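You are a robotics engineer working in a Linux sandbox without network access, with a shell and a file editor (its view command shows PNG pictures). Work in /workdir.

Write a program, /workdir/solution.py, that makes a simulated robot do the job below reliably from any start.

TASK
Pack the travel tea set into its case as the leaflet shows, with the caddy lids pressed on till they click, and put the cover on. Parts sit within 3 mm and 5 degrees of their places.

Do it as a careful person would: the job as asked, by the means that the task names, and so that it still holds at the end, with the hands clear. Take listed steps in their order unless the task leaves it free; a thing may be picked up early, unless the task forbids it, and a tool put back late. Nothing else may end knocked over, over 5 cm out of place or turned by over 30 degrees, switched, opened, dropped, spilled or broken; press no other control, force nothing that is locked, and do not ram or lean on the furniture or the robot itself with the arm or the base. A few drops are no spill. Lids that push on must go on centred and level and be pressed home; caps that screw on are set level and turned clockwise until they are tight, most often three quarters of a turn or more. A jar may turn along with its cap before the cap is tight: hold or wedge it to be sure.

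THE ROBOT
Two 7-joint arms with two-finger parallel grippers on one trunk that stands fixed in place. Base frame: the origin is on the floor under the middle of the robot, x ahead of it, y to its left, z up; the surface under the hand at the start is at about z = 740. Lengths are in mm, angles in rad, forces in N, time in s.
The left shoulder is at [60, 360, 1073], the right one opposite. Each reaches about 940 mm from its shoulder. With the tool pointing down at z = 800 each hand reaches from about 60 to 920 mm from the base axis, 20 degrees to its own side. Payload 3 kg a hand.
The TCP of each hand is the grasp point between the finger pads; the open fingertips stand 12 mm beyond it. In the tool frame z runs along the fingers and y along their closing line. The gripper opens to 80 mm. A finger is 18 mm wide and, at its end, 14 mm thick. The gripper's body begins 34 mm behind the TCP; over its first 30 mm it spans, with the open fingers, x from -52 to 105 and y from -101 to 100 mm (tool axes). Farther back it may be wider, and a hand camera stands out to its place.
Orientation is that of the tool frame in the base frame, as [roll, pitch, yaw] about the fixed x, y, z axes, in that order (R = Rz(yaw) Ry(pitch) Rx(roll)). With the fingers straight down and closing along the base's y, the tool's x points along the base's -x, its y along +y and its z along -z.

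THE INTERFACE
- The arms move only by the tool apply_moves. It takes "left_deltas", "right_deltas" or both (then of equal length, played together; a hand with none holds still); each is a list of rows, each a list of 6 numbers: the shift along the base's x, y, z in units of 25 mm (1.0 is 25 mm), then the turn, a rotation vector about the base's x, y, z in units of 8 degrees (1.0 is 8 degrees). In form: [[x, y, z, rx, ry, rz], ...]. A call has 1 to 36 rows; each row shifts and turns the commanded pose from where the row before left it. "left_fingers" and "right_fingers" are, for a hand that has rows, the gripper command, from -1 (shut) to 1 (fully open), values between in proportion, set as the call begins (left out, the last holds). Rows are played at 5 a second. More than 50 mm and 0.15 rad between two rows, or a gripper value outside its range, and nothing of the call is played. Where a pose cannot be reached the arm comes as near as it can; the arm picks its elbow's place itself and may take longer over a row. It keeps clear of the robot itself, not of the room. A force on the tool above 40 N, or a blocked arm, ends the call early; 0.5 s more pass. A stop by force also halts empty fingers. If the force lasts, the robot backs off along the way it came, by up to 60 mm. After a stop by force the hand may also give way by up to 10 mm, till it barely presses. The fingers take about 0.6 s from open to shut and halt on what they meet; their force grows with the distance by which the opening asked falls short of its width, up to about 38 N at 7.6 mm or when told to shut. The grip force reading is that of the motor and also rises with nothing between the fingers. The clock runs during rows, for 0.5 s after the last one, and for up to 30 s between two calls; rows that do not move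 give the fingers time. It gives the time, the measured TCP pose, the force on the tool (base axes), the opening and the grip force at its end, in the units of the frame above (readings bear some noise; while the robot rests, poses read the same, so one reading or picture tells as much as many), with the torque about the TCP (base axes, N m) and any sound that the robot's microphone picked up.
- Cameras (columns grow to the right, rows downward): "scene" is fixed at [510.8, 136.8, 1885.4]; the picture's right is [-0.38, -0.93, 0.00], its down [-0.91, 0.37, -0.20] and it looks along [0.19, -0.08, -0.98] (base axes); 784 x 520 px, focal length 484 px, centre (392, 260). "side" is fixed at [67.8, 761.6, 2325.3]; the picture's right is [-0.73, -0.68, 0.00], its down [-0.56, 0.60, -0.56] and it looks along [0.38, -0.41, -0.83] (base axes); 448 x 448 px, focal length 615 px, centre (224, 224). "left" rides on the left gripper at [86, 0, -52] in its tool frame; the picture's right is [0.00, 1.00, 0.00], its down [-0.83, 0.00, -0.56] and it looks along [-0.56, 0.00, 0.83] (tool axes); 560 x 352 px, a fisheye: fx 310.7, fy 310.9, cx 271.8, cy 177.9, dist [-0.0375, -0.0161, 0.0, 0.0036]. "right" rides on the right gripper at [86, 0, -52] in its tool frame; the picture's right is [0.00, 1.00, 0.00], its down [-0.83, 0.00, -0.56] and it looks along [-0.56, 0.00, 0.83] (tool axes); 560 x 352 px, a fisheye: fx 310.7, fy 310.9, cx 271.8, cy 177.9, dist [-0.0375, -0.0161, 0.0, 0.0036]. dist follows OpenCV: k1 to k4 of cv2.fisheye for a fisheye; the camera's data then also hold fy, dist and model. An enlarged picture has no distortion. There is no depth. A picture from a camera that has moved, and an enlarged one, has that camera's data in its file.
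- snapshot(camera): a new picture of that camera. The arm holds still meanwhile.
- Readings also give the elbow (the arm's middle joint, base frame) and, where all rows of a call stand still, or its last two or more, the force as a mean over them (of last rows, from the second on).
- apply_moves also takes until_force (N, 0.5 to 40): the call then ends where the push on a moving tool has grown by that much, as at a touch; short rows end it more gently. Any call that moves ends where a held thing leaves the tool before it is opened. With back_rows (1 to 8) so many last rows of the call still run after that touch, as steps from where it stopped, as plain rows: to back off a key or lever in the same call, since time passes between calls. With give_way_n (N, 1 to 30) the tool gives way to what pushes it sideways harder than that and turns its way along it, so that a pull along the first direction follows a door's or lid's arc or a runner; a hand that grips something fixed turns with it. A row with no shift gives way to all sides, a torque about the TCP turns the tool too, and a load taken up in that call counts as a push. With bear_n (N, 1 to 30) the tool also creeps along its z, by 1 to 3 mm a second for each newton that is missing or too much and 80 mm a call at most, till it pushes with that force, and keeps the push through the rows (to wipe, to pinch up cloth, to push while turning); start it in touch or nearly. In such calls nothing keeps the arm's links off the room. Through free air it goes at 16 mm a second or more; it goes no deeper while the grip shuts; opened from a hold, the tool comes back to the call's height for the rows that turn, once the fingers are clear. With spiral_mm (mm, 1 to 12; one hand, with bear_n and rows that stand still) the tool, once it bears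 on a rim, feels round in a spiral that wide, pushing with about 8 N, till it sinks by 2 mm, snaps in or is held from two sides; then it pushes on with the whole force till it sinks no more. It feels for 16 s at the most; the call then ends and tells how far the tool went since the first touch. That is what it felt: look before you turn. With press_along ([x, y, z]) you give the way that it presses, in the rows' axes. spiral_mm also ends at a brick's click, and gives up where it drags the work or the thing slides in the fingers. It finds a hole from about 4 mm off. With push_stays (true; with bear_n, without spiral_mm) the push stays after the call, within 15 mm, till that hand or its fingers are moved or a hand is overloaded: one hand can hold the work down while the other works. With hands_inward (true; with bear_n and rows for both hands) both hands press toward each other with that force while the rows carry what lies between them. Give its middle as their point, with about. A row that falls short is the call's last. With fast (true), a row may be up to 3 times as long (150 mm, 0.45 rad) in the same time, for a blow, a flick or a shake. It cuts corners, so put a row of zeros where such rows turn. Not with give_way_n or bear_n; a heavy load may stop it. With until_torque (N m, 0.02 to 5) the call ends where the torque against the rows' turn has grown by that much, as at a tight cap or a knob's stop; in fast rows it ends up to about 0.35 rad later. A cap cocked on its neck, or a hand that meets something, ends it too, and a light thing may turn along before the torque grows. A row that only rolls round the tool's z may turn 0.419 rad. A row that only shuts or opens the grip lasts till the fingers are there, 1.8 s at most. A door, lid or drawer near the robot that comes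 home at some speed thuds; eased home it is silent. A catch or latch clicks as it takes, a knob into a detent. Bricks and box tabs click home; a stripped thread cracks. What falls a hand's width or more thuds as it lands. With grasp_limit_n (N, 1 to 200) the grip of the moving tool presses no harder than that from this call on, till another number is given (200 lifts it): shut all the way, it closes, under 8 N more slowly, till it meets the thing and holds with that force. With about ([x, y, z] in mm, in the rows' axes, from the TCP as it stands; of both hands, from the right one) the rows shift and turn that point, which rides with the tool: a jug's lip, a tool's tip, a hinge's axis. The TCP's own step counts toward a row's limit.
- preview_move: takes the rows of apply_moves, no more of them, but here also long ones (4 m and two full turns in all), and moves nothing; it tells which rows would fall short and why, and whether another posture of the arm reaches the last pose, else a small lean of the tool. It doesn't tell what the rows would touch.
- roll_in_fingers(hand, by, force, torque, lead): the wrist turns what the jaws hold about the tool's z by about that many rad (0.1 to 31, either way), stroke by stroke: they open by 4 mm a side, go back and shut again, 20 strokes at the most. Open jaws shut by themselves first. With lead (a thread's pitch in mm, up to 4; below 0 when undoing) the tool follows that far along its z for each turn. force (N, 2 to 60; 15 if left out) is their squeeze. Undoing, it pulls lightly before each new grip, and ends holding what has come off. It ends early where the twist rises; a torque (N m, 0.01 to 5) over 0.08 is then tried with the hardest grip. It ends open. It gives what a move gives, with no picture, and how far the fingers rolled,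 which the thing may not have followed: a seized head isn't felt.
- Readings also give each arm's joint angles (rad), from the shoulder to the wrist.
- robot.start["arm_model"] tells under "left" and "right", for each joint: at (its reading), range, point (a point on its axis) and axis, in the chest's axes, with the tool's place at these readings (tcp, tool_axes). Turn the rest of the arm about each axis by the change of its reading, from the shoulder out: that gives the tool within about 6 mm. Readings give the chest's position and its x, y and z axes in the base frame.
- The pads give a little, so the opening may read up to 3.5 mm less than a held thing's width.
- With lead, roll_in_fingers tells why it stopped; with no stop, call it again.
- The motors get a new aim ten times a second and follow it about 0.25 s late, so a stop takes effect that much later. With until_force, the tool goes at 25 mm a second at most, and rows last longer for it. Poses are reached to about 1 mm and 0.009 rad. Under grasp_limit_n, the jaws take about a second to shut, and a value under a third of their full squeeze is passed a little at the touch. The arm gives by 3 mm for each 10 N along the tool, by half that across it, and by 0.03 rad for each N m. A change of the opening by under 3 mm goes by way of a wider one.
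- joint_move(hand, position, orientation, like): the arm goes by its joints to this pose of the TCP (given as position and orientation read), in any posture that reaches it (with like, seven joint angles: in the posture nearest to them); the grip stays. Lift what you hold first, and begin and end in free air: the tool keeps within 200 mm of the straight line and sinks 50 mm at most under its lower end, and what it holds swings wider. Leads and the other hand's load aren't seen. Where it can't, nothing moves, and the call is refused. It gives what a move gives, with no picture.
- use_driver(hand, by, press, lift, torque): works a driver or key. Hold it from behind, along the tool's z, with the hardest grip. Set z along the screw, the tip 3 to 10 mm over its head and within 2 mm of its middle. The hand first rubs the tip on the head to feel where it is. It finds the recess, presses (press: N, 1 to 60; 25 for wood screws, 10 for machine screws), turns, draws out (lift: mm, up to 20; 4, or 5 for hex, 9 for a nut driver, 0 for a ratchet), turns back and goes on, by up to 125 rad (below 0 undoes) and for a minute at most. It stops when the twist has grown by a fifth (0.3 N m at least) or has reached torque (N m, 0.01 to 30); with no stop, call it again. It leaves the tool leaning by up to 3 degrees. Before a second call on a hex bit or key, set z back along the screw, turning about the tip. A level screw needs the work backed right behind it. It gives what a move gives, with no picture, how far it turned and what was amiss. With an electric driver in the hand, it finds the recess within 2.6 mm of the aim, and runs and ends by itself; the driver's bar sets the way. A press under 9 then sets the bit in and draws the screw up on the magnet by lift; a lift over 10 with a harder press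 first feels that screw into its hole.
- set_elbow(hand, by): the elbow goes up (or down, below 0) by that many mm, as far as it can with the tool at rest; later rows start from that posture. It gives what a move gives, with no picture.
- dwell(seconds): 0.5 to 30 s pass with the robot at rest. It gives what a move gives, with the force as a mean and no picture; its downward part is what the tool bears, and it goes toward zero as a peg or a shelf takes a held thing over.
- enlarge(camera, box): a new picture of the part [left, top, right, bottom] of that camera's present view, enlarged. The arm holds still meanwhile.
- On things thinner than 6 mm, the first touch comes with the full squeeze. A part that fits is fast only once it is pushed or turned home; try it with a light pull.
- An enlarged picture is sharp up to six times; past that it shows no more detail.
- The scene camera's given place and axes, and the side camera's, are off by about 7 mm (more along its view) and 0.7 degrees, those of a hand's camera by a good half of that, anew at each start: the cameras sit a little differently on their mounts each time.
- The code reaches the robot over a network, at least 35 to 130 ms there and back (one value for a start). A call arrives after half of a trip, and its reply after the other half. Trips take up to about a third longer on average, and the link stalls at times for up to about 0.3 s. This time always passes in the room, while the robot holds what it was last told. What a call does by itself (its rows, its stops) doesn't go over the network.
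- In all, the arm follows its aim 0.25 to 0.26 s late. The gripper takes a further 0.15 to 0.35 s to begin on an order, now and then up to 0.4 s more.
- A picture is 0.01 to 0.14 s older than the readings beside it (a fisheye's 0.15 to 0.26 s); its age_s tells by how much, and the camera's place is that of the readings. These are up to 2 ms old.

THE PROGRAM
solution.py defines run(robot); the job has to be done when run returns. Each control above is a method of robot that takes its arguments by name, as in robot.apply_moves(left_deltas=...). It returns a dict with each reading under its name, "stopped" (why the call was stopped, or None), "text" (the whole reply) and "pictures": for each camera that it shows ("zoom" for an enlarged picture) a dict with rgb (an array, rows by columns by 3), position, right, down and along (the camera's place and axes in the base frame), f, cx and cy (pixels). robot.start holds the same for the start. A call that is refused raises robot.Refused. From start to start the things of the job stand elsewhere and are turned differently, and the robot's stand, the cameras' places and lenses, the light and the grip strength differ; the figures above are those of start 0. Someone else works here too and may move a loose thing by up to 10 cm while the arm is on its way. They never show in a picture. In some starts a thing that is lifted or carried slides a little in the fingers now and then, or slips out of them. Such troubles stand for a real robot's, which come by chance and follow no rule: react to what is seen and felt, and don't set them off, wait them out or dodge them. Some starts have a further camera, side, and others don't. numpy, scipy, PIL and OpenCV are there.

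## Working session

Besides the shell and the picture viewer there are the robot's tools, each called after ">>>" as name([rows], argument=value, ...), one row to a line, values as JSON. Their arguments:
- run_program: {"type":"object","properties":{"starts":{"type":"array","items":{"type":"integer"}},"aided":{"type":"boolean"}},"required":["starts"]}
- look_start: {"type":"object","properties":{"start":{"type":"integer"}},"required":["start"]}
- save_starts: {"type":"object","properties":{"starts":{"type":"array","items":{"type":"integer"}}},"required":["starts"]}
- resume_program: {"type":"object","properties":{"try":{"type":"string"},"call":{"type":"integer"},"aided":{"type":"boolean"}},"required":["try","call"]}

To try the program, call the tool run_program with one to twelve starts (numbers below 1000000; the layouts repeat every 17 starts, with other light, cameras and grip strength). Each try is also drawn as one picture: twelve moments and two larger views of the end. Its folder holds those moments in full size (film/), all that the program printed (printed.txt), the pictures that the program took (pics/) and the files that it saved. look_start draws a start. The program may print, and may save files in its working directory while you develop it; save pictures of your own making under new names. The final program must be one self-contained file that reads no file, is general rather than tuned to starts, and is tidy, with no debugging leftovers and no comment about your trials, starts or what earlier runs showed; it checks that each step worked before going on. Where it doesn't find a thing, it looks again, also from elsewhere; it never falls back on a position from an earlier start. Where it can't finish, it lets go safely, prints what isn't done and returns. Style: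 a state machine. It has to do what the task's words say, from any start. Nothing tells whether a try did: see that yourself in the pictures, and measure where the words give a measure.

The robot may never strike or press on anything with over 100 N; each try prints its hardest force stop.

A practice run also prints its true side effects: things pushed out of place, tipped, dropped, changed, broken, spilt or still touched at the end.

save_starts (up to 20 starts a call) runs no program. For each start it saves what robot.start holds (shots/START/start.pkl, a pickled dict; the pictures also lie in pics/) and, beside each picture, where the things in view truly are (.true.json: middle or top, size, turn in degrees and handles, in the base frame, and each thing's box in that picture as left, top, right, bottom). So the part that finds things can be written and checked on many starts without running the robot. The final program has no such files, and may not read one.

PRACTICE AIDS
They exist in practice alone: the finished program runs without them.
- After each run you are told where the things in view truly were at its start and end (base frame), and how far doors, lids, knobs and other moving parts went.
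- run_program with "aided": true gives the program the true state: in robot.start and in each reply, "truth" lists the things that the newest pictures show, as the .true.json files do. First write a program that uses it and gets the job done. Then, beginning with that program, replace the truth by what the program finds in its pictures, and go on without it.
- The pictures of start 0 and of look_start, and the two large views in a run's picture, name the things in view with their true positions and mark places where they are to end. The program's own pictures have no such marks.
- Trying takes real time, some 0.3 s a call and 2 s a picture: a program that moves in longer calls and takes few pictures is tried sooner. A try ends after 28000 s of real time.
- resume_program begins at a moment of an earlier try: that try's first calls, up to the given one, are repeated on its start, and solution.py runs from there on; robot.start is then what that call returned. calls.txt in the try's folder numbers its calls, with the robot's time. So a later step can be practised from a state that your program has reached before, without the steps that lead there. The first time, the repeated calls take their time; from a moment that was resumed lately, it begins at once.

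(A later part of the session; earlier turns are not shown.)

```bash
cd /workdir; cat src/c_search.py src/d_robot.py
```

```text
# ---------------------------------------------------------------- searching the table

WORKSPACE = np.array([(560.0, -660.0), (1100.0, 560.0)])
HUES = {"green": (110, 185), "gold": (66, 105), "cork": (53, 72), "wood": (25, 56), "red": (-20, 28),
        "blue": (-155, -80)}     # direction, in degrees, of (log red/green, log green/blue) seen from grey


def tint(colours):
    return np.log((colours[..., :2] + 4) / (colours[..., 1:] + 4))


def has_colour(tints, colour):
    strength = norm(tints)
    if colour == "steel":
        return strength < 0.12
    low, high = HUES[colour]
    hue = np.arctan2(tints[..., 1], tints[..., 0]) / DEG
    return ((hue - low) % 360 < high - low) & (strength > (0.08 if colour == "green" else 0.2))


def workspace_grid(z, cell):
    x, y = (np.arange(low, high, cell) for low, high in WORKSPACE.T)
    return np.stack([*np.meshgrid(x, y, indexing="ij"), np.full((len(x), len(y)), z)], -1)


def peaks(score, floor, apart, most):
    """The highest local maxima of an image, as (row, column)."""
    tops = (score >= cv2.dilate(score, np.ones((apart, apart), np.uint8))) & (score > floor)
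    return np.argwhere(tops)[np.argsort(-score[tops])[:most]]


class Search:
    """Finds things on the table in one view."""

    def __init__(self, view, table):
        self.view, self.table = view, table
        colours, inside = self.flat(table, 8.0)
        tints = tint(colours[inside])
        self.grey = np.median(np.vstack([tints[norm(tints) < 0.25], (0, 0)]), 0)

    def flat(self, z, cell):
        """The view laid out on the level plane at z (rows along x), and where it shows that plane."""
        pixels = self.view.project(workspace_grid(z, cell))
        colours = sample(self.view.smooth, pixels)
        return colours, self.view.covers(pixels) & (colours.sum(-1) > 3)

    def mask(self, colour, z, cell):
        colours, inside = self.flat(z, cell)
        return has_colour(tint(colours) - self.grey, colour) & inside

    def colour_share(self, thing, others):
        """The share of the thing's visible skin that has its colour."""
        points = thing.skin()
        points = points[::max(1, len(points) // 300)]
        points = points[self.view.visible(points, thing, others)]
        tints = tint(sample(self.view.smooth, self.view.project(points))) - self.grey
        return has_colour(tints, thing.kind.colour).mean() if len(points) > 5 else 0.0

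    def ring_guesses(self, kind):
        """Places where the circles of a round thing show."""
        score = 0.0
        for radius, height in kind.rims:
            offsets = np.stack(np.mgrid[-32:33, -32:33][::-1], -1).astype(float)
            ring = np.exp(-(norm(offsets) - radius) ** 2)
            kernel = doubled(unit(offsets)) * (ring / ring.sum())[..., None]
            edges = edge_field(self.flat(self.table + height, 1.0)[0], 0.8)
            score = score + sum(cv2.filter2D(edges[..., k], -1, kernel[..., k]) for k in (0, 1)) / len(kind.rims)
        return [upright(*(WORKSPACE[0] + peak), self.table) for peak in peaks(score, 0.12, 9, 24)]

    def shape_guesses(self, kind, cell, height):
        """Places and turns at which the top of an oblong thing fills a patch of its colour."""
        mask = self.mask(kind.colour, self.table + height, cell).astype(np.float32)
        half = int(kind.radius / cell) + 9
        offsets = np.stack([*np.mgrid[-half:half + 1, -half:half + 1] * cell, np.zeros((2 * half + 1,) * 2)], -1)
        low, high = kind.skin.min(0), kind.skin.max(0)
        best, best_yaw = np.zeros_like(mask), np.zeros_like(mask)
        for yaw in np.arange(0, kind.period, 5 * DEG):
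            local = offsets @ rot(UP * yaw)
            outside = Block(low - UP, high).distance(local * (1, 1, 0) + UP * high[2] / 2)
            top = (outside < 0) & (depth_in_pockets(local) < 0 if kind is CASE else True)
            around = ~top & (outside < 8 * cell)
            kernel = top / top.sum() - 0.7 * around / around.sum()
            score = cv2.filter2D(mask, -1, kernel, borderType=cv2.BORDER_CONSTANT)
            best_yaw[score > best], best = yaw, np.maximum(score, best)
        return [upright(*(WORKSPACE[0] + peak * cell), self.table, best_yaw[tuple(peak)])
                for peak in peaks(best, 0.3, 15, 3)]

    def guesses(self, kind):
        if kind.rims:
            return self.ring_guesses(kind)
        return self.shape_guesses(kind, *{CASE: (3.0, CASE_TOP), COVER: (3.0, 41.0), SCOOP: (1.5, 12.0)}[kind])

    def has_its_colour(self, thing, others):
        return self.colour_share(thing, others) > (0.08 if thing.kind.colour in ("red", "blue") else 0.68)

    def settle(self, thing, others):
        """Fits a guess. Returns the evidence for it: the edges found, less a price for those missed."""
        if thing.kind in (TEAPOT, PITCHER):
            swivel(thing, self.view, others, np.arange(0, 360, 8) * DEG, 3, 1.0)
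            fit(thing, [self.view], others)
            swivel(thing, self.view, others, np.r_[-4:5:2, 176:185:2] * DEG, 0.5, 0.5)
        elif thing.kind.period:
            swivel(thing, self.view, others, np.arange(-4, 4.1, 2) * DEG, thing.kind.radius / 4, 2.0)
        else:
            slide(thing, self.view, others, 3, 1.0)
        fit(thing, [self.view], others)
        return thing.edges_seen * (thing.match - 0.4) * self.has_its_colour(thing, others)

    def find(self, wanted, known):
        """The things, of the wanted kinds and beside the known ones, that the view shows."""
        sites = []
        for kind in dict.fromkeys(wanted):
            guesses = (Thing(kind, pose) for pose in self.guesses(kind))
            likely = (thing for thing in guesses if not overlaps(thing, known)
                      and (kind.radius > 50 and not kind.rims or self.has_its_colour(thing, known)))
            for thing in islice(likely, wanted.count(kind) + 4):
                evidence = self.settle(thing, known)
                if evidence > 4 and not overlaps(thing, known):
                    sites.append((evidence, thing))
        groups = []
        for evidence, thing in sorted(sites, key=lambda site: -site[0]):
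            group = next((group for first, group in groups if overlaps(thing, [first])), None)
            if group is None:
                groups.append((thing, group := {}))
            group.setdefault(thing.kind, (evidence, thing))
        table = np.array([[group.get(kind, (0,))[0] for kind in wanted] for _, group in groups]).reshape(-1, len(wanted))
        return [groups[i][1][wanted[j]][1] for i, j in zip(*linear_sum_assignment(-table)) if table[i, j] > 0]


def overlaps(thing, others):
    """Whether the thing would stand where one of the others does."""
    for other in others:
        if norm(thing.middle[:2] - other.middle[:2]) < thing.kind.radius + other.kind.radius:
            for a, b in ((thing, other), (other, thing)):
                hull = cv2.convexHull(a.skin()[:, :2].astype(np.float32))
                if cv2.pointPolygonTest(hull, tuple(b.middle[:2]), True) > -8:
                    return True
    return False


# ---------------------------------------------------------------- the robot

TOOL_DOWN = np.diag([-1.0, 1.0, -1.0])
CAMERA_PLACE = np.array([86.0, 0.0, -52.0])     # in the tool frame
CAMERA_AXIS = np.array([-0.5624, 0.0, 0.8269])
FULL_OPENING = 80.0
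ROW_UNITS = np.repeat([25.0, 8 * DEG], 3)


class Trouble(Exception):
    """Something did not go as planned; the job takes stock and tries again."""


def tool_axes(yaw, tilt=0.0, lean=0.0):
    """Fingers down, tilted about their closing line (above 0: the camera rises), then that line leaned and turned."""
    angles = np.stack(np.broadcast_arrays(yaw, lean, tilt), -1)
    return Rotation.from_euler("ZXY", angles.reshape(-1, 3)).as_matrix().reshape(*angles.shape, 3) @ TOOL_DOWN


class Arm:
    """One arm: its readings, its reach and its moves. Every move starts from the measured pose."""
    UPPER_ARM, FOREARM, FOREARM_BEND, WRIST_OFFSET, HAND_LENGTH = 326.6, 392.8, 0.2116, 88.0, 207.0

    def __init__(self, rig, name):
        self.rig, self.name, self.side = rig, name, 1 if name == "left" else -1
        start = rig.robot.start
        self.shoulder = np.add(start["chest position"], start["arm_model"][name]["point"][0])

    def reading(self, what):
        return self.rig.readings[f"{self.name}_{what}"]

    @property
    def pose(self):
        return make_pose(self.reading("position"), Rotation.from_euler("xyz", self.reading("orientation")).as_matrix())

    @property
    def width(self):
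        return self.reading("width")

    def bearing(self, position):
        return np.arctan2(position[..., 1] - self.shoulder[1], position[..., 0] - self.shoulder[0])

    def posture(self, poses):
        """For tool poses, with the elbow up: the reach to spare, the wrist's bend and the hand's turn.

        The turn is that of the last joint: 0 with the camera toward the shoulder.
        """
        along_tool = poses[..., :3, 2]
        flange = poses[..., :3, 3] - self.HAND_LENGTH * along_tool
        forearm = unit((flange - self.shoulder) * (1, 1, 0))
        for _ in range(4):
            outward = unit(forearm - along_tool * (forearm * along_tool).sum(-1, keepdims=True))
            line = flange - self.WRIST_OFFSET * outward - self.shoulder
            span = norm(line)
            cosine = (span ** 2 + self.FOREARM ** 2 - self.UPPER_ARM ** 2) / (2 * span * self.FOREARM)
            slope = np.arcsin(line[..., 2] / span) - np.arccos(np.clip(cosine, -1, 1)) - self.FOREARM_BEND
            forearm = unit(line * (1, 1, 0)) * np.cos(slope)[..., None] + UP * np.sin(slope)[..., None]
        bend = np.arccos((forearm * along_tool).sum(-1))
        turn = np.arctan2(-self.side * (outward * poses[..., :3, 1]).sum(-1), -(outward * poses[..., :3, 0]).sum(-1))
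        return self.UPPER_ARM + self.FOREARM - span, bend, wrap(turn + np.pi / 4) - np.pi / 4

    def reaches(self, poses, spare=3.0):
        left, bend, turn = self.posture(poses)
        return (left > spare) & (left < 400) & (bend > 0.4) & (turn > -192 * DEG) & (turn < 95 * DEG)

    def _split(self, pose):
        """A pose as (x, y, z, yaw, tilt, lean), the yaw within the hand's range."""
        yaw, lean, tilt = Rotation.from_matrix(pose[:3, :3] @ TOOL_DOWN).as_euler("ZXY")
        middle = self.bearing(pose[:3, 3]) - self.side * np.pi / 4
        return np.r_[pose[:3, 3], wrap(yaw - middle) + middle, tilt, lean]

    def between(self, first, last, shares):
        a, b = self._split(first), self._split(last)
        return np.array([make_pose(x[:3], tool_axes(*x[3:])) for x in a + np.outer(shares, b - a)])

    def route(self, stops, stride):
        """Poses, one a row, through the stops; the steps are shorter near each stop."""
        poses = [self.pose]
        for stop in stops:
            change = self._split(stop) - self._split(poses[-1])
            count = int(1.3 * max(norm(change[:3]) / stride, abs(change[3:]).sum() / 0.14)) + 1
            shares = np.arange(1, count + 1) / count
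            poses += list(self.between(poses[-1], stop, shares - 0.28 * np.sin(2 * np.pi * shares) / (2 * np.pi)))
        return poses

    def apply(self, rows, opening=None, **options):
        if opening is not None:
            options[f"{self.name}_fingers"] = float(np.clip(2 * opening / FULL_OPENING - 1, -1, 1))
        return self.rig.call("apply_moves", **{f"{self.name}_deltas": np.round(rows, 5).tolist()}, **options)

    def play(self, stops, stride=46.0, rest=1, **options):
        """Goes through the stops. Returns why the arm stopped early, or None."""
        poses = self.route(stops, stride)
        rows = [difference(b, a) / ROW_UNITS for a, b in zip(poses, poses[1:])] + [np.zeros(6)] * rest
        for first in range(0, len(rows), 36):
            stopped = self.apply(rows[first:first + 36], **options)["stopped"]
            if stopped:
                return stopped
        return None

    def move(self, *stops, **options):
        """Goes through the stops in free air."""
        for way in (stops, stops[-1:]):
            stopped = self.play(way, **options)
            if stopped:
                raise Trouble(f"the {self.name} arm {stopped}")
            if norm(difference(stops[-1], self.pose) / (6, 6, 6, 0.08, 0.08, 0.08)) < 1:
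                return
        raise Trouble(f"the {self.name} arm did not get where it was sent")

    def trim(self, target, tolerance=0.45, tries=5):
        """Removes what is left between the measured pose and the target."""
        for _ in range(tries):
            miss = difference(target, self.pose)
            if norm(miss * (1, 1, 0.7, 30, 30, 30)) < tolerance:
                return
            self.move(target)

    def grip(self, opening, rows=4, **options):
        self.apply(np.zeros((rows, 6)), opening, **options)

    def viewpoint(self, target, distance, axes):
        return make_pose(target - axes @ (CAMERA_PLACE + distance * CAMERA_AXIS), axes)

    def home(self):
        return make_pose(self.shoulder + (350, self.side * 70, -40), tool_axes(0.0))


def hand_part(block, tool):
    foot = np.r_[(block.low[:2] + block.high[:2]) / 2, block.low[2]]
    return Thing(Kind("hand", "black", [Block(block.low - foot, block.high - foot)]), tool @ make_pose(foot))


class Rig:
    """The robot's arms and cameras."""

    def __init__(self, robot):
        self.robot, self.readings = robot, dict(robot.start)
        self.arms = [Arm(self, "left"), Arm(self, "right")]
        self.mounts = {camera: np.zeros(6) for camera in ("scene", "left", "right")}

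    def call(self, control, **arguments):
        reply = getattr(self.robot, control)(**arguments)
        self.readings.update(reply)
        return reply

    def lens(self, camera):
        """The camera's whole view, from where it is now."""
        data = self.robot.start["pictures"][camera]
        for arm in self.arms:
            if arm.name == camera:
                start = self.robot.start
                axes = Rotation.from_euler("xyz", start[f"{camera}_orientation"]).as_matrix()
                moved = arm.pose @ inverse(make_pose(start[f"{camera}_position"], axes))
                data = dict(data, position=carry(moved, data["position"]),
                            **{key: moved[:3, :3] @ data[key] for key in ("right", "down", "along")})
        return Lens(data, self.mounts[camera])

    def _enlarge(self, camera, low, high):
        return self.call("enlarge", camera=camera, box=np.r_[low, high].round(1).tolist())["pictures"]["zoom"]

    def look(self, camera, points):
        """An enlarged picture of the part of the camera's view that holds the points."""
        lens = self.lens(camera)
        pixels = np.clip(lens.project(points), 0, lens.size)
        low, high = pixels.min(0) - 4, pixels.max(0) + 4
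        half = np.maximum(high - low, 60) / 2
        middle = np.clip((low + high) / 2, np.minimum(half, lens.size / 2), np.maximum(lens.size - half, lens.size / 2))
        data = self._enlarge(camera, np.maximum(middle - half, 0), np.minimum(middle + half, lens.size))
        blockers = [hand_part(block, arm.pose) for arm in self.arms if arm.name == camera
                    for block in fingers(arm.width) + HAND_BODY[:1]]
        return View(data, self.mounts[camera], blockers)

    def panorama(self, corners, mm_per_pixel=0.8):
        """The scene camera's view of a flat region, put together from enlarged pictures."""
        lens = self.lens("scene")
        zoom = max(1.0, 1 / (mm_per_pixel * lens.pixels_per_mm(corners.mean(0))))
        outline = lens.project(corners).astype(np.float32)
        low, high = np.maximum(outline.min(0), 0), np.minimum(outline.max(0), lens.size)
        tile = lens.size / zoom
        counts = np.ceil((high - low) / (tile - 2)).astype(int)
        whole = dict(lens.data, f=lens.data["f"] * zoom, cx=(lens.data["cx"] - low[0]) * zoom,
                     cy=(lens.data["cy"] - low[1]) * zoom)
        whole["rgb"] = np.zeros((*np.ceil((high - low) * zoom).astype(int)[::-1], 3), np.uint8)
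        for index in np.ndindex(*counts):
            corner = np.minimum(low + (tile - 2) * index, lens.size - tile)
            square = (corner + tile * np.array([(0, 0), (1, 0), (1, 1), (0, 1)])).astype(np.float32)
            if cv2.intersectConvexConvex(square, cv2.convexHull(outline))[0] > 0:
                data = self._enlarge("scene", corner, corner + tile)
                scale = whole["f"] / data["f"]
                warp = np.array([[scale, 0, whole["cx"] - 0.5 - scale * (data["cx"] - 0.5)],
                                 [0, scale, whole["cy"] - 0.5 - scale * (data["cy"] - 0.5)]])
                cv2.warpAffine(data["rgb"], warp, whole["rgb"].shape[1::-1], whole["rgb"], cv2.INTER_LINEAR,
                               cv2.BORDER_TRANSPARENT)
        return View(whole, self.mounts["scene"])
```

```bash
cd /workdir; cat src/e_plan.py src/f_job.py
```

```text
# ---------------------------------------------------------------- planning grasps

class Relief:
    """The heights of things over the table, widened by a choice of margins."""

    def __init__(self, things, table):
        self.low = WORKSPACE[0] - 100
        self.heights = np.full(np.rint(np.ptp(WORKSPACE, axis=0) + 200).astype(int), table, np.float32)
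        for thing in things:
            points = carry(thing.pose, thing.kind.fine_skin)
            np.maximum.at(self.heights, self._cells(points), points[:, 2].astype(np.float32))
        self.widened = {}

    def _cells(self, points):
        cells = np.clip((points[..., :2] - self.low + 0.5).astype(int), 0, np.array(self.heights.shape) - 1)
        return cells[..., 0], cells[..., 1]

    def rise(self, poses, points, margin):
        """For each pose, how far it must go up for its points to clear everything."""
        if margin not in self.widened:
            disc = norm(np.moveaxis(np.mgrid[-margin:margin + 1, -margin:margin + 1], 0, -1)) < margin + 0.5
            self.widened[margin] = cv2.dilate(self.heights, disc.astype(np.uint8))
        placed = points @ np.swapaxes(poses[..., :3, :3], -1, -2) + poses[..., None, :3, 3]
        return (self.widened[margin][self._cells(placed)] - placed[..., 2]).max(-1)


BODY_POINTS = np.vstack([block.skin(14.0) for block in HAND_BODY])
MARGINS = {1: 6.0, 2: 3.5, 3: 2.2, 5: 1.0, 8: 0.3, 12: 0.0}      # room beside the fingers, and its cost


def finger_points(opening):
    return np.vstack([block.skin(4.6) for block in fingers(opening)])


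def hand_points(opening):
    return np.vstack([finger_points(opening), BODY_POINTS])


def grasps(kind):
    """Tool poses in a thing's frame, by style and by turn about its axis, with the styles' costs."""
    yaws = np.array([0, np.pi]) if kind.across else np.arange(0, 360, 7.5) * DEG
    if kind is COVER:
        slants = [(0, lean) for lean in range(-36, 37, 6)]
    else:
        slants = [(tilt, 0) for tilt in (-24, -16, -8, 0, 8, 16, 24, 30, 35, 40, 45)]
    poses, costs = [], []
    for tips, offset, cost in kind.grips:
        for tilt, lean in np.array(slants) * DEG:
            for shift in {offset, -offset}:
                axes = tool_axes(0.0, tilt, lean)
                pad = np.array([shift, 0, tips + 9 * (np.cos(tilt) + abs(np.sin(tilt)))])
                poses.append([upright(0, 0, 0, yaw) @ make_pose(pad - 3 * axes[:, 2], axes) for yaw in yaws])
                costs.append(cost + (np.hypot(tilt, lean) / (22 * DEG)) ** 2)
    return np.array(poses), np.array(costs), yaws


@dataclass
class Plan:
    arm: Arm
    thing: Thing
    goal: np.ndarray        # the thing's pose at the end
    grasp: np.ndarray       # the tool's pose in the thing's frame
    opening: float          # of the fingers as they come down round the thing
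    cost: float


class Planner:
    """Chooses the arm and the grasp that take a thing from where it is to a goal."""

    def __init__(self, arms, thing, others, table):
        self.arms, self.thing = arms, thing
        self.relief, self.own = Relief(others, table), Relief([thing], table - 50)
        self.opening = thing.kind.width + thing.kind.spread
        self.fingers = finger_points(self.opening)
        self.grasps, self.styles, self.yaws = grasps(thing.kind)
        clear = self.own.rise(thing.pose @ self.grasps, finger_points(self.opening + 4), 3) < -0.3
        self.picks = {arm: self._rate(arm, thing.pose @ self.grasps, clear) for arm in arms}

    def _rate(self, arm, poses, possible):
        """The cost of having the hand at each of the poses, and the room that its fingers have there."""
        spare, bend, turn = arm.posture(poses)
        possible = possible & arm.reaches(poses) & (poses[..., 2, 2] < -0.64)
        possible[possible] = arm.reaches(poses[possible] + make_pose(UP * 70) - np.eye(4))
        possible[possible] = self.relief.rise(poses[possible], BODY_POINTS, 12) < -5
        room, cost = np.zeros(possible.shape), np.full(possible.shape, np.inf)
        for margin, price in MARGINS.items():
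            possible[possible] = self.relief.rise(poses[possible], self.fingers, margin) < -1
            room[possible], cost[possible] = margin, price
        strain = 4 * np.exp(-spare.clip(0) / 8) + 3 * np.exp((0.4 - bend) / 0.1) + ((turn + 0.6) / 2.2) ** 2
        return cost + strain + 40 * poses[..., 2, 1] ** 2 * (self.thing.kind is not COVER), room

    def plan(self, goal, gap=0.0):
        """The cheapest plan, or None. The thing is let go that gap above the goal."""
        kind, plans = self.thing.kind, []
        spins = self.yaws[:, None] - self.yaws
        allowed = np.abs(wrap(spins, kind.period)) < 0.01 if kind.period else np.ones(spins.shape, bool)
        for arm, (picks, room) in self.picks.items():
            ends = shifted(goal, UP * gap) @ self.grasps
            places, _ = self._rate(arm, ends, np.isfinite(picks).any(1, keepdims=True) & (self.yaws >= 0))
            turns = arm.posture(self.thing.pose @ self.grasps)[2][:, :, None] - arm.posture(ends)[2][:, None]
            costs = self.styles[:, None, None] + picks[:, :, None] + places[:, None] + 0.4 * abs(turns)
            costs = np.where(allowed, costs, np.inf)
            for style, i, j in zip(*np.unravel_index(np.argsort(costs, None)[:300], costs.shape)):
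                if np.isinf(costs[style, i, j]):
                    break
                first, last = (shifted(pose, UP * 70) for pose in (self.thing.pose @ self.grasps[style, i], ends[style, j]))
                if arm.reaches(arm.between(first, last, np.linspace(0, 1, 12)), 0.0).all():
                    opening = min(self.opening + np.clip(2 * room[style, i] - 4, 0, 9), FULL_OPENING)
                    plans.append(Plan(arm, self.thing, goal @ upright(0, 0, 0, spins[j, i]), self.grasps[style, i],
                                      opening, costs[style, i, j]))
                    break
        return min(plans, key=lambda plan: plan.cost, default=None)


# ---------------------------------------------------------------- the job

TABLE = 740.0       # about; the hand cameras measure it
CUP_NESTING = 9.0


@dataclass(eq=False)
class Slot:
    """A place in the case, as the leaflet shows it."""
    step: int
    name: str
    kind: Kind
    place: tuple            # x, y and z in the case's frame
    host: "Slot" = None     # the slot whose thing it rests on
    gap: float = 0.0        # how far above its place it is let go
    thing: Thing = None     # what has been packed there
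    failures: int = 0


def leaflet_slots():
    def pocket(step, name, kind, key):
        return Slot(step, name, kind, (*POCKETS[key][:2], POCKET_FLOOR))

    def on(step, name, kind, host, height, gap=0.0):
        return Slot(step, name, kind, tuple(np.add(host.place, UP * height)), host, gap)

    cups = [pocket(3, f"lower cup {i}", CUP, f"cup {i}") for i in (1, 2, 3)]
    blue, red = pocket(5, "blue caddy", BLUE_CADDY, "blue"), pocket(5, "red caddy", RED_CADDY, "red")
    pitcher, teapot = pocket(7, "pitcher", PITCHER, "pitcher"), pocket(7, "teapot", TEAPOT, "teapot")
    infuser = on(8, "infuser", INFUSER, teapot, 17.0)
    return [Slot(2, "scoop", SCOOP, (np.mean(SCOOP_SLOT[:2]), np.mean(SCOOP_SLOT[2:]), SLOT_FLOOR)), *cups,
            *(on(4, f"upper cup {i}", CUP, cup, CUP_NESTING) for i, cup in enumerate(cups, 1)), blue, red,
            *(on(6, f"lid of the {tin.name}", CADDY_LID, tin, 50.0) for tin in (blue, red)), pitcher, teapot,
            on(8, "strainer", STRAINER, pitcher, 39.5), infuser, on(9, "teapot lid", TEAPOT_LID, infuser, 37.5),
            Slot(10, "cover", COVER, (0, 0, CASE_RIM))]


class State(Enum):
    CALIBRATE = auto()
    SURVEY = auto()
    CHOOSE = auto()
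    APPROACH = auto()
    GRASP = auto()
    CARRY = auto()
    SEAT = auto()
    RELEASE = auto()
    PRESS = auto()
    VERIFY = auto()
    RECOVER = auto()
    FINISH = auto()
    DONE = auto()


HELD = np.array([3, 3, 3, 0.1, 0.1, 0.1])
SETTLED = np.array([2, 2, 1, 0.03, 0.03, 0.05])


def surroundings(point, radius, height):
    return np.vstack([circle(*point[:2], point[2] + z, radius, radius / 3)[0] for z in (0, height)])


class Job:
    """The state machine. Each state is a method that returns the next state, or raises Trouble."""

    def __init__(self, robot):
        self.rig, self.slots, self.table = Rig(robot), leaflet_slots(), TABLE
        self.case, self.loose, self.table_top = None, [], None
        self.slot = self.plan = self.held = None
        self.troubles = 0

    def run(self):
        state = State.CALIBRATE
        while state is not State.DONE:
            try:
                state = getattr(self, state.name.lower())()
            except (Trouble, self.rig.robot.Refused) as trouble:
                print(f"{state.name.lower()}: {trouble}")
                state = State.DONE if state is State.FINISH else State.RECOVER

    # ---- what is where

    @property
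    def arm(self):
        return self.plan.arm

    def packed(self):
        return [slot.thing for slot in self.slots if slot.thing]

    def others(self, *but):
        return [thing for thing in [self.case, *self.packed(), *self.loose] if thing and thing not in but]

    def goal(self, slot):
        goal = self.case.pose @ upright(*slot.place)
        if slot.host and slot.host.thing:
            goal[:2, 3] = carry(slot.host.thing.pose, UP * slot.host.kind.height)[:2]
        return goal

    def move_case(self, pose):
        """Takes a new pose of the case, and with it all that is packed."""
        change = pose @ inverse(self.case.pose)
        for thing in [self.case, *self.packed()]:
            thing.pose = change @ thing.pose

    def refit(self, thing, views, slack, reach=4.0, least=0.42):
        """Fits a thing anew near its known pose. Returns whether it is there."""
        trial, others = Thing(thing.kind, thing.pose), self.others(thing)
        if reach:
            slide(trial, views[0], others, reach, max(0.5, reach / 8))
        if fit(trial, views, others, slack) < least:
            return False
        if thing is self.case:
            self.move_case(trial.pose)
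        thing.pose, thing.match = trial.pose, trial.match
        return True

    # ---- moves that keep clear of the things

    def travel(self, arm, target, opening=None):
        """Up, across and down to the target, high enough for the hand and what it holds."""
        relief = Relief(self.others(self.held), self.table)
        points = hand_points(FULL_OPENING if self.held is None else arm.width)
        if self.held:
            points = np.vstack([points, carry(inverse(self.plan.grasp), self.held.kind.skin)])
        path = arm.between(arm.pose, target, np.linspace(0, 1, 40))
        level = (path[:, 2, 3] + relief.rise(path, points, 16)).max() + 12
        stops = [shifted(pose, UP * (level - pose[2, 3])) for pose in (arm.pose, target)]
        stops = [stop for stop, pose in zip(stops, (arm.pose, target)) if level > pose[2, 3] + 1]
        arm.move(*stops, target, opening=opening, stride=46.0 if self.held is None else 32.0, rest=2)

    def park(self, arms):
        for arm in arms:
            if norm(arm.pose[:3, 3] - arm.home()[:3, 3]) > 20:
                lift = max(self.table + 170 - arm.pose[2, 3], 0)
                arm.move(shifted(arm.pose, UP * lift), arm.home(), rest=0)

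    def look_around(self, point, radius=85.0, height=60.0):
        return self.rig.look(self.arm.name, surroundings(point, radius, height))

    # ---- the states

    def calibrate(self):
        """Finds the case, and on it the corrections of the cameras' mounts and the table's height."""
        self.park(self.rig.arms)
        scene = View(self.rig.call("snapshot", camera="scene")["pictures"]["scene"], self.rig.mounts["scene"])
        guesses = Search(scene, self.table).guesses(CASE)
        if not guesses:
            raise Trouble("the case is not in sight")
        case, slack = Thing(CASE, guesses[0]), [30, 30, 5, 1e-6, 1e-6, 0.1]
        for arm in self.rig.arms:
            views = []
            for turn, tilt, lean, aside, distance in ((-40, -8, 0, 0, 280), (10, 0, -22, -110, 270),
                                                      (10, 0, 22, 110, 270), (90, 0, 14 * arm.side, 0, 260),
                                                      (160, 18, 0, 0, 230)):
                axes = tool_axes(arm.bearing(case.position) - arm.side * turn * DEG, tilt * DEG, lean * DEG)
                pose = arm.viewpoint(case.position + UP * CASE_TOP + aside * axes[:, 1] * (1, 1, 0), distance, axes)
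                if arm.reaches(pose, 15):
                    arm.move(pose, rest=2)
                    views.append(self.rig.look(arm.name, case.middle + 1.2 * (case.skin() - case.middle)))
            self.park([arm])
            self.rig.mounts[arm.name], misfit = calibrate(views, case, [], self.rig.mounts[arm.name], slack)
            if misfit > 0.6 or len(views) < 3:
                raise Trouble(f"the {arm.name} camera's views of the case do not agree")
            slack = [30, 30, 0.3, 1e-6, 1e-6, 0.1]
        self.case, self.table = case, case.position[2]
        view = self.rig.panorama(case.middle + 1.3 * (case.skin() - case.middle))
        self.rig.mounts["scene"], _ = calibrate([view], case, [], self.rig.mounts["scene"], np.full(6, 1e-6))
        return State.SURVEY

    def missing(self):
        wanted = [slot.kind for slot in self.slots if not slot.thing]
        for thing in self.loose:
            wanted.remove(thing.kind)
        return wanted

    def survey(self):
        """Finds every thing that is still to be packed."""
        self.park(self.rig.arms)
        view = self.rig.panorama(workspace_grid(self.table, 20.0).reshape(-1, 3))
        self.loose = []
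        self.loose = Search(view, self.table).find(self.missing(), self.others())
        if self.table_top is None:
            self.table_top = cv2.convexHull(np.float32([thing.position[:2] for thing in self.others()]))
        if self.missing():
            raise Trouble("not found: " + ", ".join(kind.name for kind in self.missing()))
        return State.CHOOSE

    def choose(self):
        """Takes the easiest thing of the leaflet's next step."""
        open_slots = [slot for slot in self.slots if not slot.thing]
        if not open_slots:
            return State.FINISH
        due, options = [slot for slot in open_slots if slot.step == open_slots[0].step], []
        for slot in {slot.kind: slot for slot in reversed(due)}.values():
            goal = self.goal(slot)
            for thing in sorted((t for t in self.loose if t.kind is slot.kind), key=lambda t: norm(t.position - goal[:3, 3]))[:2]:
                plan = Planner(self.rig.arms, thing, self.others(thing), self.table).plan(goal, slot.gap)
                if plan:
                    options.append((plan, slot))
        if options:
            self.plan, self.slot = min(options, key=lambda option: option[0].cost)
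        else:
            self.plan, self.slot = self.staging_plan(due[0]), None
        return State.APPROACH

    def staging_plan(self, slot):
        """A move of a thing to a free spot of the table from which it can be packed."""
        thing = next(thing for thing in self.loose if thing.kind is slot.kind)
        others = self.others(thing)
        planner, plans = Planner(self.rig.arms, thing, others, self.table), []
        spots = [spot for spot in workspace_grid(self.table, 35.0).reshape(-1, 3)
                 if cv2.pointPolygonTest(self.table_top, tuple(spot[:2]), True) > 10
                 and min(norm(spot[:2] - arm.shoulder[:2]) for arm in self.rig.arms) < 750]
        for spot in sorted(spots, key=lambda spot: norm(spot - thing.position)):
            for yaw in {yaw_of(thing.pose), yaw_of(self.case.pose)} if thing.kind.period else {0.0}:
                goal = upright(*spot, yaw)
                first = planner.relief.rise(goal, thing.kind.skin, 16) < 1 and planner.plan(goal)
                second = first and Planner(self.rig.arms, Thing(thing.kind, first.goal), others, self.table).plan(
                    self.goal(slot), slot.gap)
                if second:
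                    plans.append((first.cost + second.cost, first))
            if len(plans) >= 5:
                break
        if not plans:
            raise Trouble(f"no way to take the {slot.name}")
        return min(plans, key=lambda pair: pair[0])[1]

    def approach(self):
        """Hovers over the thing and measures where it is."""
        arm, thing = self.arm, self.plan.thing
        self.park([other for other in self.rig.arms if other is not arm])
        pick = thing.pose @ self.plan.grasp
        self.travel(arm, shifted(pick, UP * (thing.position[2] + thing.kind.height + 45 - pick[2, 3])), self.plan.opening)
        view = self.look_around(thing.position, thing.kind.radius + 20, thing.kind.height)
        standing = abs(thing.position[2] - self.table) < 0.5 and lean_of(thing.pose) < 0.01
        if not self.refit(thing, [view], STANDING if standing else SETTLED, 8.0):
            raise Trouble(f"the {thing.kind.name} is not where it was")
        return State.GRASP

    def grasp(self):
        arm, thing = self.arm, self.plan.thing
        pick = thing.pose @ self.plan.grasp
        above = shifted(pick, UP * (thing.position[2] + thing.kind.height + 16 - pick[2, 3]))
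        arm.move(above)
        arm.trim(above, 0.8, 2)
        if arm.play([pick], 8.0, until_force=7.0):
            raise Trouble(f"the fingers met something beside the {thing.kind.name}")
        arm.trim(pick, 0.7, 2)
        self.plan.grasp = inverse(thing.pose) @ arm.pose
        arm.grip(0.0, 6, grasp_limit_n=thing.kind.squeeze)
        if not -6 < arm.width - thing.kind.width < 3.5:
            raise Trouble(f"the fingers closed to {arm.width:.0f} mm on the {thing.kind.name}")
        self.held = thing
        return State.CARRY

    def destination(self):
        """The held thing's goal, turned as planned."""
        if not self.slot:
            return self.plan.goal
        goal = self.goal(self.slot)
        spin = yaw_of(self.plan.goal) - yaw_of(goal)
        period = self.held.kind.period
        return goal @ upright(0, 0, self.slot.gap, spin - wrap(spin, period) if period else spin)

    def carry(self):
        """Brings the thing over its place, and measures both."""
        arm, thing = self.arm, self.held
        goal = self.destination()
        clear = Relief(self.others(thing), self.table).rise(goal, thing.kind.skin, 8)
        self.travel(arm, shifted(goal, UP * (clear + 14)) @ self.plan.grasp)
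        thing.pose = arm.pose @ inverse(self.plan.grasp)
        view = self.look_around(goal[:3, 3], max(85.0, thing.kind.radius), clear + 14 + thing.kind.height)
        if not self.refit(thing, [view], HELD, 3.0):
            raise Trouble(f"the {thing.kind.name} is not in the fingers as it was")
        self.plan.grasp = inverse(thing.pose) @ arm.pose
        if self.slot and not self.refit(self.case, [view], STANDING):
            raise Trouble("the case is not where it was")
        return State.SEAT

    def seat(self):
        """Lowers the thing until it sits."""
        arm, thing = self.arm, self.held
        goal = self.destination()
        seated = goal @ self.plan.grasp
        above = shifted(seated, UP * (Relief(self.others(thing), self.table).rise(goal, thing.kind.skin, 3) + 3))
        arm.move(above)
        arm.trim(above)
        gap = self.slot.gap if self.slot else 0.0
        arm.play([shifted(seated, -UP * (0 if gap else 2))], 5.0, until_force=5.0)
        thing.pose = arm.pose @ inverse(self.plan.grasp)
        short = thing.position[2] - goal[2, 3]
        if short > 2.5 and thing.kind is not CADDY_LID:
            raise Trouble(f"the {thing.kind.name} stopped {short:.0f} mm short of its place")
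        thing.pose = shifted(goal, -UP * gap)
        return State.RELEASE

    def release(self):
        arm, thing = self.arm, self.held
        arm.grip(thing.kind.width + thing.kind.spread)
        self.held = None
        arm.move(shifted(arm.pose, UP * (thing.position[2] + thing.kind.height + 45 - arm.pose[2, 3])), stride=20.0, rest=2)
        return State.PRESS if self.slot and thing.kind is CADDY_LID else State.VERIFY

    def press(self):
        """Presses a caddy lid home with the shut fingers."""
        arm, lid = self.arm, self.plan.thing
        self.look_around(lid.position, 60.0, 20.0)
        top = carry(lid.pose, UP * lid.kind.height)
        pose = make_pose(top + UP * 12, tool_axes(arm._split(arm.pose)[3]))
        arm.move(shifted(pose, UP * 14), opening=0.0, rest=2)
        arm.play([shifted(pose, -UP * 14)], 1.5, until_force=35.0)
        arm.move(shifted(pose, UP * 45), opening=60.0, rest=2)
        return State.VERIFY

    def verify(self):
        """Looks whether the thing sits in its place."""
        thing = self.plan.thing
        view = self.look_around(thing.position, max(75.0, thing.kind.radius), thing.kind.height)
        if self.slot:
            self.refit(self.case, [view], STANDING)
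        if not self.refit(thing, [view], SETTLED if self.slot else STANDING):
            raise Trouble(f"the {thing.kind.name} is not where it was put")
        if self.slot:
            miss = inverse(self.case.pose @ upright(*self.slot.place)) @ thing.pose
            print(self.slot.name, miss[:3, 3].round(1), round(lean_of(miss) / DEG, 1), round(yaw_of(miss) / DEG, 1), round(thing.match, 2))
            self.loose.remove(thing)
            self.slot.thing = thing
        return State.CHOOSE

    def recover(self):
        self.troubles += 1
        if self.troubles > 4 or not self.plan:
            return State.FINISH
        arm = self.arm
        if self.held and abs(arm.width - self.held.kind.width) < 6:
            return State.CARRY
        self.held = None
        arm.move(shifted(arm.pose, UP * 50), opening=self.plan.opening, stride=20.0)
        return State.SURVEY

    def finish(self):
        return State.DONE


def run(robot):
    Job(robot).run()
```

```bash
cd /workdir; cat dev/wrap.py dev/lg.sh dev/fv.py dev/t3.py dev/t2.py dev/mont.py
```

```text
# ======================= DEV WRAPPER (not part of the final program)
import time as _time, pickle as _pickle, traceback as _tb, builtins as _bi
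np.set_printoptions(precision=1, suppress=True, linewidth=200)
_log = open("log.txt", "w", buffering=1)
def _w(*a): _bi.print(*a, file=_log)
def print(*a): _bi.print(*a); _w("##", *a)
_D = dict(n=0, truth=None, job=None, fits=0)
_call = Rig.call
def _c(self, control, **k):
    r = _call(self, control, **k); _D["n"] += 1
    if r.get("truth"): _D["truth"] = r["truth"]
    if control not in ("enlarge", "snapshot"):
        for a in self.arms:
            if f"{a.name}_deltas" in k or k.get("hand") == a.name:
                rows = np.array(k.get(f"{a.name}_deltas", np.zeros((1, 6))))
                o = {x: v for x, v in k.items() if "deltas" not in x}
                snd = [l for l in r["text"].split("\n") if "sound" in l.lower() or "heard" in l.lower() or "micro" in l.lower()]
                _w(f"  c{_D['n']} t{r['t']:.1f} {a.name[0]} n{len(rows)} d{rows.sum(0)[:3]*25} -> {a.pose[:3,3]} ytl{a._split(a.pose)[3:]/DEG} F{np.array(a.reading('contact_force'))} w{a.width} g{a.reading('gripper_force')}", o or "", (r["stopped"] or "")[:60].replace("stopped in ", "STOP "), snd or "")
                if r["stopped"] or snd: _open_text.write(f"--- c{_D['n']}\n{list(r)}\n{r['text']}\n")
    for cam, data in r.get("pictures", {}).items(): data["call"] = _D["n"]
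    return r
_open_text = open("texts.txt", "w", buffering=1)
Rig.call = _c
_refit = Job.refit
def _rf(self, thing, views, *a, **k):
    before = thing.pose.copy(); others = self.others(thing)
    state = dict(kind=thing.kind.name, pose=before, others=[(o.kind.name, o.pose.copy()) for o in others], args=a, kw=k,
                 views=[(dict(v.data, rgb=cv2.imencode(".png", v.data["rgb"])[1]), v.axes, v.eye, [(b.kind.solids[0].low, b.kind.solids[0].high, b.pose) for b in v.blockers]) for v in views])
    ok = _refit(self, thing, views, *a, **k); d = difference(thing.pose, before); _D["fits"] += 1
    state.update(ok=ok, after=thing.pose.copy()); tag = f"f{_D['fits']:03d}_{_D.get('state','')}_{thing.kind.name.replace(' ','_')}"
    _pickle.dump(state, open(tag + ".pkl", "wb"))
    _w(f"  {tag} c{views[0].data.get('call')} ok={ok} m{thing.match:.2f} at{thing.position} yaw{yaw_of(thing.pose)/DEG:.2f} lean{lean_of(thing.pose)/DEG:.1f} moved{d[:3]} {d[3:]/DEG}")
    return ok
Job.refit = _rf
def _state(name):
    f = getattr(Job, name)
    def g(self):
        _D["state"] = name; t = _time.process_time()
        _w(f"{name.upper()} {self.slot.name if self.slot else ''}")
        r = f(self)
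        if name == "choose" and self.plan and r is not State.FINISH:
            _w(f"  plan {self.plan.arm.name} {self.plan.thing.kind.name} at{self.plan.thing.position} to{self.plan.goal[:3,3]} cost{self.plan.cost:.1f} grasp{self.plan.grasp[:3,3]} open{self.plan.opening} cpu{_time.process_time()-t:.1f}")
        if name == "calibrate": _w("  case", self.case.position.round(2).tolist(), yaw_of(self.case.pose)/DEG, {k: np.r_[v[:3], v[3:]/DEG].round(2).tolist() for k, v in self.rig.mounts.items()})
        if name == "survey": _w("  " + "; ".join(f"{t.kind.name} {t.position} {yaw_of(t.pose)/DEG:.0f} m{t.match:.2f}" for t in self.loose))
        if r is not State.DONE and name in ("choose", "verify", "carry", "grasp", "release"):
            _pickle.dump(dict(next=r.name, table=self.table, top=self.table_top, mounts=self.rig.mounts, case=self.case.pose, loose=[(t.kind.name, t.pose) for t in self.loose],
                packed=[s.thing.pose if s.thing else None for s in self.slots]), open(f"s{_D['n']:03d}_{name}.pkl", "wb")) if name == "verify" else None
        return r
    setattr(Job, name, g)
for _s in State:
    if _s is not State.DONE: _state(_s.name.lower())
def run(robot):
    try: Job(robot).run()
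    except Exception:
        _w(_tb.format_exc()); _bi.print(_tb.format_exc()[-700:])
#!/bin/bash
# short log: troubles and results
for d in "$@"; do echo "== $d"; grep -E '^##|Error|Traceback' /workdir/runs/$d/log.txt | cut -c4-${W:-130}; done
# fit viewer: python dev/fv.py OUT COLS SIZE files...   (overlay of 'after' pose; red=before)
import sys,pickle,os,glob,time
exec(''.join(open(f).read() for f in sorted(glob.glob('/workdir/src/*.py'))))
np.set_printoptions(precision=2,suppress=True,linewidth=170)
KINDS={k.name:k for k in list(globals().values()) if isinstance(k,Kind)}
def load(f):
    d=pickle.load(open(f,'rb')); views=[]
    for data,axes,eye,bl in d['views']:
        v=View(dict(data,rgb=cv2.imdecode(data['rgb'],1)),np.zeros(6),[Thing(Kind('f','b',[Block(a,b)]),p) for a,b,p in bl]); v.axes,v.eye=axes,eye; views.append(v)
    return d,views,[Thing(KINDS[n],p) for n,p in d['others']]
def draw(v,things,others,size,crop=True,label=''):
    im=v.data['rgb']; pp=np.vstack([v.project(t.skin()) for t,_ in things]); lo=np.clip(pp.min(0)-25,0,v.size-30) if crop else np.zeros(2); hi=np.clip(pp.max(0)+25,lo+20,v.size) if crop else v.size
    k=size/(hi-lo).max(); out=cv2.warpAffine(im,np.array([[k,0,-k*lo[0]],[0,k,-k*lo[1]]]),(size,size),flags=cv2.INTER_CUBIC)
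    for t,c in things:
        for p in v.outline(t,others)[1]: cv2.circle(out,tuple(np.rint((p-lo)*k).astype(int)),1,c,-1)
    cv2.putText(out,label,(3,12),0,.4,(255,255,0)); return out
def grid(ims,cols,out):
    ims=ims+[ims[0]*0]*(-len(ims)%cols); cv2.imwrite(out,np.vstack([np.hstack(ims[i:i+cols]) for i in range(0,len(ims),cols)])[...,::-1])
if __name__=='__main__':
    ims=[]
    for f in sys.argv[4:]:
        d,views,others=load(f); k=KINDS[d['kind']]
        ims.append(draw(views[0],[(Thing(k,d['after']),(255,0,255) if d['ok'] else (255,0,0))],others,int(sys.argv[3]),not os.environ.get('FULL'),os.path.basename(f)[:-4]))
    grid(ims,int(sys.argv[2]),sys.argv[1])
exec(open('/workdir/dev/t2.py').read().split("if __name__")[0])
exec(''.join(open(f'/workdir/src/{n}.py').read() for n in('d_robot','e_plan')))
SEQ=[(SCOOP,(-30,-5),27,0)]+[(CUP,POCKETS[f'cup {i}'],16+n,g) for n,g in((0,0),(6.5,3)) for i in(1,2,3)]+[(BLUE_CADDY,POCKETS['blue'],16,0),(RED_CADDY,POCKETS['red'],16,0),(CADDY_LID,POCKETS['blue'],66,0),(CADDY_LID,POCKETS['red'],66,0),(PITCHER,POCKETS['pitcher'],16,0),(TEAPOT,POCKETS['teapot'],16,0),(STRAINER,POCKETS['pitcher'],55.5,0),(INFUSER,POCKETS['teapot'],33,0),(TEAPOT_LID,POCKETS['teapot'],70.5,0),(COVER,(0,0),26,0)]
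for s in map(int,sys.argv[1:]):
    class R: start=pickle.load(open(f'/workdir/shots/{s}/start.pkl','rb'))
    rig=Rig(R); T=[Thing(NAMES[x['name']],upright(*x['centre'][:2],740,x['yaw']*DEG)) for x in truth(s)]
    case=[t for t in T if t.kind is CASE][0]; T+= [Thing(CADDY_LID,upright(630,y,740)) for y in(-290,-375)]; loose=[t for t in T if t is not case]; out=[]; t0=time.time()
    for kind,xy,z,gap in SEQ:
        t=min((t for t in loose if t.kind is kind),key=lambda t:norm(t.position-case.position)); goal=case.pose@upright(*xy[:2],z)
        p=Planner(rig.arms,t,[o for o in T if o is not t],740.).plan(goal,gap)
        if p:
            y,l,ti=Rotation.from_matrix(p.grasp[:3,:3]@TOOL_DOWN).as_euler('ZXY')/DEG
            if p.cost>float(__import__('os').environ.get('C',0)): out.append(f"{kind.name}:{p.arm.name[0]} c{p.cost:.1f} t{ti+l:.0f}")
        else: out.append(f'{kind.name}:NONE')
        t.pose=goal; loose.remove(t)
    print(s,f'{time.time()-t0:.0f}s','; '.join(out))
import sys,pickle,json,time,glob
sys.path.insert(0,'/workdir')
exec(''.join(open(f'/workdir/src/{n}.py').read() for n in('a_shapes','b_vision','c_search')))
np.set_printoptions(precision=1,suppress=True,linewidth=170)
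NAMES={'tea case':CASE,'small teapot':TEAPOT,'tall infuser':INFUSER,'small teapot lid':TEAPOT_LID,'tea pitcher':PITCHER,'shallow strainer':STRAINER,'tasting cup':CUP,'red tea caddy':RED_CADDY,'blue tea caddy':BLUE_CADDY,'tea scoop':SCOOP,'case cover':COVER}
ALL=[COVER,SCOOP]+[CUP]*6+[BLUE_CADDY,RED_CADDY,CADDY_LID,CADDY_LID,PITCHER,TEAPOT,STRAINER,INFUSER,TEAPOT_LID]
def truth(s):
    j=json.load(open(glob.glob(f'/workdir/shots/{s%17}/pics/*scene.true.json')[0]))
    return j if isinstance(j,list) else j['things']
if __name__=='__main__':
  for s in map(int,sys.argv[1:]):
    d=pickle.load(open(glob.glob(f'/workdir/runs/*_start{s}/pano.pkl')[-1],'rb'))
    v=View(d['data'],d['mounts']['scene']); case=Thing(CASE,d['case'])
    t=time.time(); S=Search(v,case.position[2]); found=S.find(ALL,[case]); t=time.time()-t
    T=truth(s); out=[]
    for f in found:
        c=[x for x in T if NAMES.get(x['name']) is f.kind]
        if not c: out.append(f'{f.kind.name} {f.position[:2]} m{f.match:.2f}'); continue
        x=min(c,key=lambda x:norm(np.array(x['centre'][:2])-f.position[:2]))
        e=norm(np.array(x['centre'][:2])-f.position[:2]); 
        dy=wrap(yaw_of(f.pose)-x['yaw']*DEG,f.kind.period)/DEG if f.kind.period else 0
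        out.append(f'{f.kind.name} e{e:.1f}'+(f' y{dy:.0f}' if f.kind.period else '')+f' m{f.match:.2f}')
    w=list(ALL); [w.remove(f.kind) for f in found]
    print(s,f'{t:.1f}s','MISSING',[k.name for k in w],'|','; '.join(o for o in out if 'caddy lid' in o or float(o.split(' e')[1].split()[0])>8 or 'cover' in o or 'teapot e' in o or 'pitcher' in o))
    im=v.data['rgb'].copy()
    for f in found:
        for p in v.outline(f,found)[1]: cv2.circle(im,tuple(np.rint(p).astype(int)),0,(255,0,255))
    cv2.imwrite(f'/workdir/tmp/pano{s}.png',im[...,::-1])
import sys
from PIL import Image, ImageDraw
def mont(files,out,cols=3,size=None,rot=0):
    ims=[Image.open(f).convert('RGB').rotate(rot) for f in files]
    w=size or max(i.width for i in ims); 
    if size: ims=[i.resize((int(i.width*size/max(i.size)),int(i.height*size/max(i.size))),Image.LANCZOS) for i in ims]
    h=max(i.height for i in ims)
    W=Image.new('RGB',(w*cols,h*((len(ims)+cols-1)//cols)))
    for k,i in enumerate(ims):
        ImageDraw.Draw(i).text((3,3),files[k].split('/')[-1],fill=(255,255,0)); W.paste(i,((k%cols)*w,(k//cols)*h))
    W.save(out)
if __name__=='__main__':
    a=sys.argv; mont(a[5:],a[1],int(a[2]),int(a[3]) or None,int(a[4]))
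```

View /workdir/start0/pics/000_scene.png

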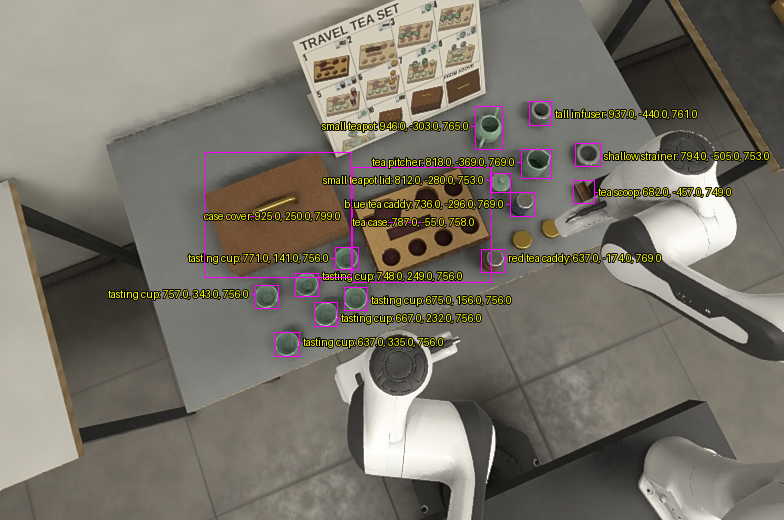

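```bash
cd /workdir; grep -B1 -A3 -i -m2 heard runs/009_start2/texts.txt | cut -c1-600; echo; grep -A2 -- '--- c' runs/009_start2/texts.txt | head -3 | cut -c1-700; head -40 runs/009_start0/log.txt | cut -c1-220 | tail -22; ls runs/009_start0 | grep -v pkl
```

```text
--- c51
['stopped', 'text', 't', 'left_position', 'left_orientation', 'left_contact_force', 'left_ft_torque', 'left_width', 'left_gripper_force', 'left_joint angles', 'left_elbow', 'right_position', 'right_orientation', 'right_contact_force', 'right_ft_torque', 'right_width', 'right_gripper_force', 'right_joint angles', 'right_elbow', "right joints allow a turn about the tool's z of", 'chest position', 'chest axes', 'stopped in row 4 (right hand)', 'pictures']
t: 112.6
CHOOSE 
  plan right scoop at[ 681.8 -456.6  739.3] to[782.8 -25.2 766.3] cost2.8 grasp[-12.   0.  23.] open42.0 cpu0.2
APPROACH scoop
  c34 t94.8 r n12 d[ 259.2  -26.5 -231.2] -> [ 670.  -456.7  800.6] ytl[0.8 0.4 0. ] F[ 0.4 -0.4 -0.2] w42.1 g0.0 {'right_fingers': 0.050000000000000044}  
  f001_approach_scoop c35 ok=False m0.90 at[ 681.8 -456.6  739.3] yaw1.11 lean0.0 moved[0. 0. 0.] [0. 0. 0.]
## approach: the scoop is not where it was
RECOVER scoop
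  c36 t96.5 r n5 d[ 0.  0. 50.] -> [ 668.6 -458.   849.9] ytl[ 1.2  0.3 -0.1] F[ 0.2 -1.   0.4] w42.1 g0.1 {'right_fingers': 0.050000000000000044}  
SURVEY scoop
  c37 t99.5 r n11 d[-258.6   27.9  183.2] -> [ 411.5 -428.7 1035. ] ytl[-0.2 -0.1  0.2] F[0.5 0.3 0.3] w42.1 g0.0   
  teapot [ 946.  -303.5  739.3] -47 m0.78; pitcher [ 817.6 -369.3  739.3] -96 m0.85; scoop [ 742.  -417.2  739.3] 7 m0.90; cover [925.6 249.5 739.3] 90 m0.68; strainer [ 793.1 -504.9  739.3] 0 m0.91; cup [757.  342.6 739
CHOOSE scoop
  plan right scoop at[ 742.  -417.2  739.3] to[782.8 -25.2 766.3] cost5.2 grasp[-44.   0.  23.] open42.0 cpu0.2
APPROACH scoop
  c45 t119.9 r n13 d[ 286.8    6.4 -232.7] -> [ 697.3 -422.3  801.7] ytl[ 6.5  0.2 -0. ] F[0.3 0.9 0.1] w42.1 g0.0 {'right_fingers': 0.050000000000000044}  
  f002_approach_scoop c46 ok=True m0.82 at[ 742.5 -417.5  739.3] yaw6.59 lean0.0 moved[ 0.5 -0.3 -0. ] [-0.   0.  -0.1]
GRASP scoop
  c47 t121.2 r n2 d[  1.5  -0.2 -28.4] -> [ 699.3 -422.3  773.9] ytl[ 7.  -0.3 -0.3] F[ 1.2 -0.5 -0.5] w42.1 g0.0   
  c48 t122.4 r n3 d[ -0.5  -0.2 -11.6] -> [ 699.1 -423.   762.5] ytl[ 6.5  0.2 -0. ] F[-0.6  0.1  0.7] w42.1 g0.2 {'until_force': 7.0}  
  c49 t125.0 r n6 d[0. 0. 0.] -> [ 699.  -422.9  762.5] ytl[ 6.5  0.2 -0. ] F[0.8 0.1 0.9] w27.2 g17.8 {'grasp_limit_n': 20.0, 'right_fingers': -1.0}  
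CARRY scoop
  c50 t129.9 r n21 d[ 83.5 353.9  50. ] -> [782.6 -68.9 812.6] ytl[88.7  0.2  0.3] F[-1.2 -0.1  0. ] w27.2 g18.2   
calls.txt
film
film.png
log.txt
pics
printed.txt
solution.py
texts.txt
```

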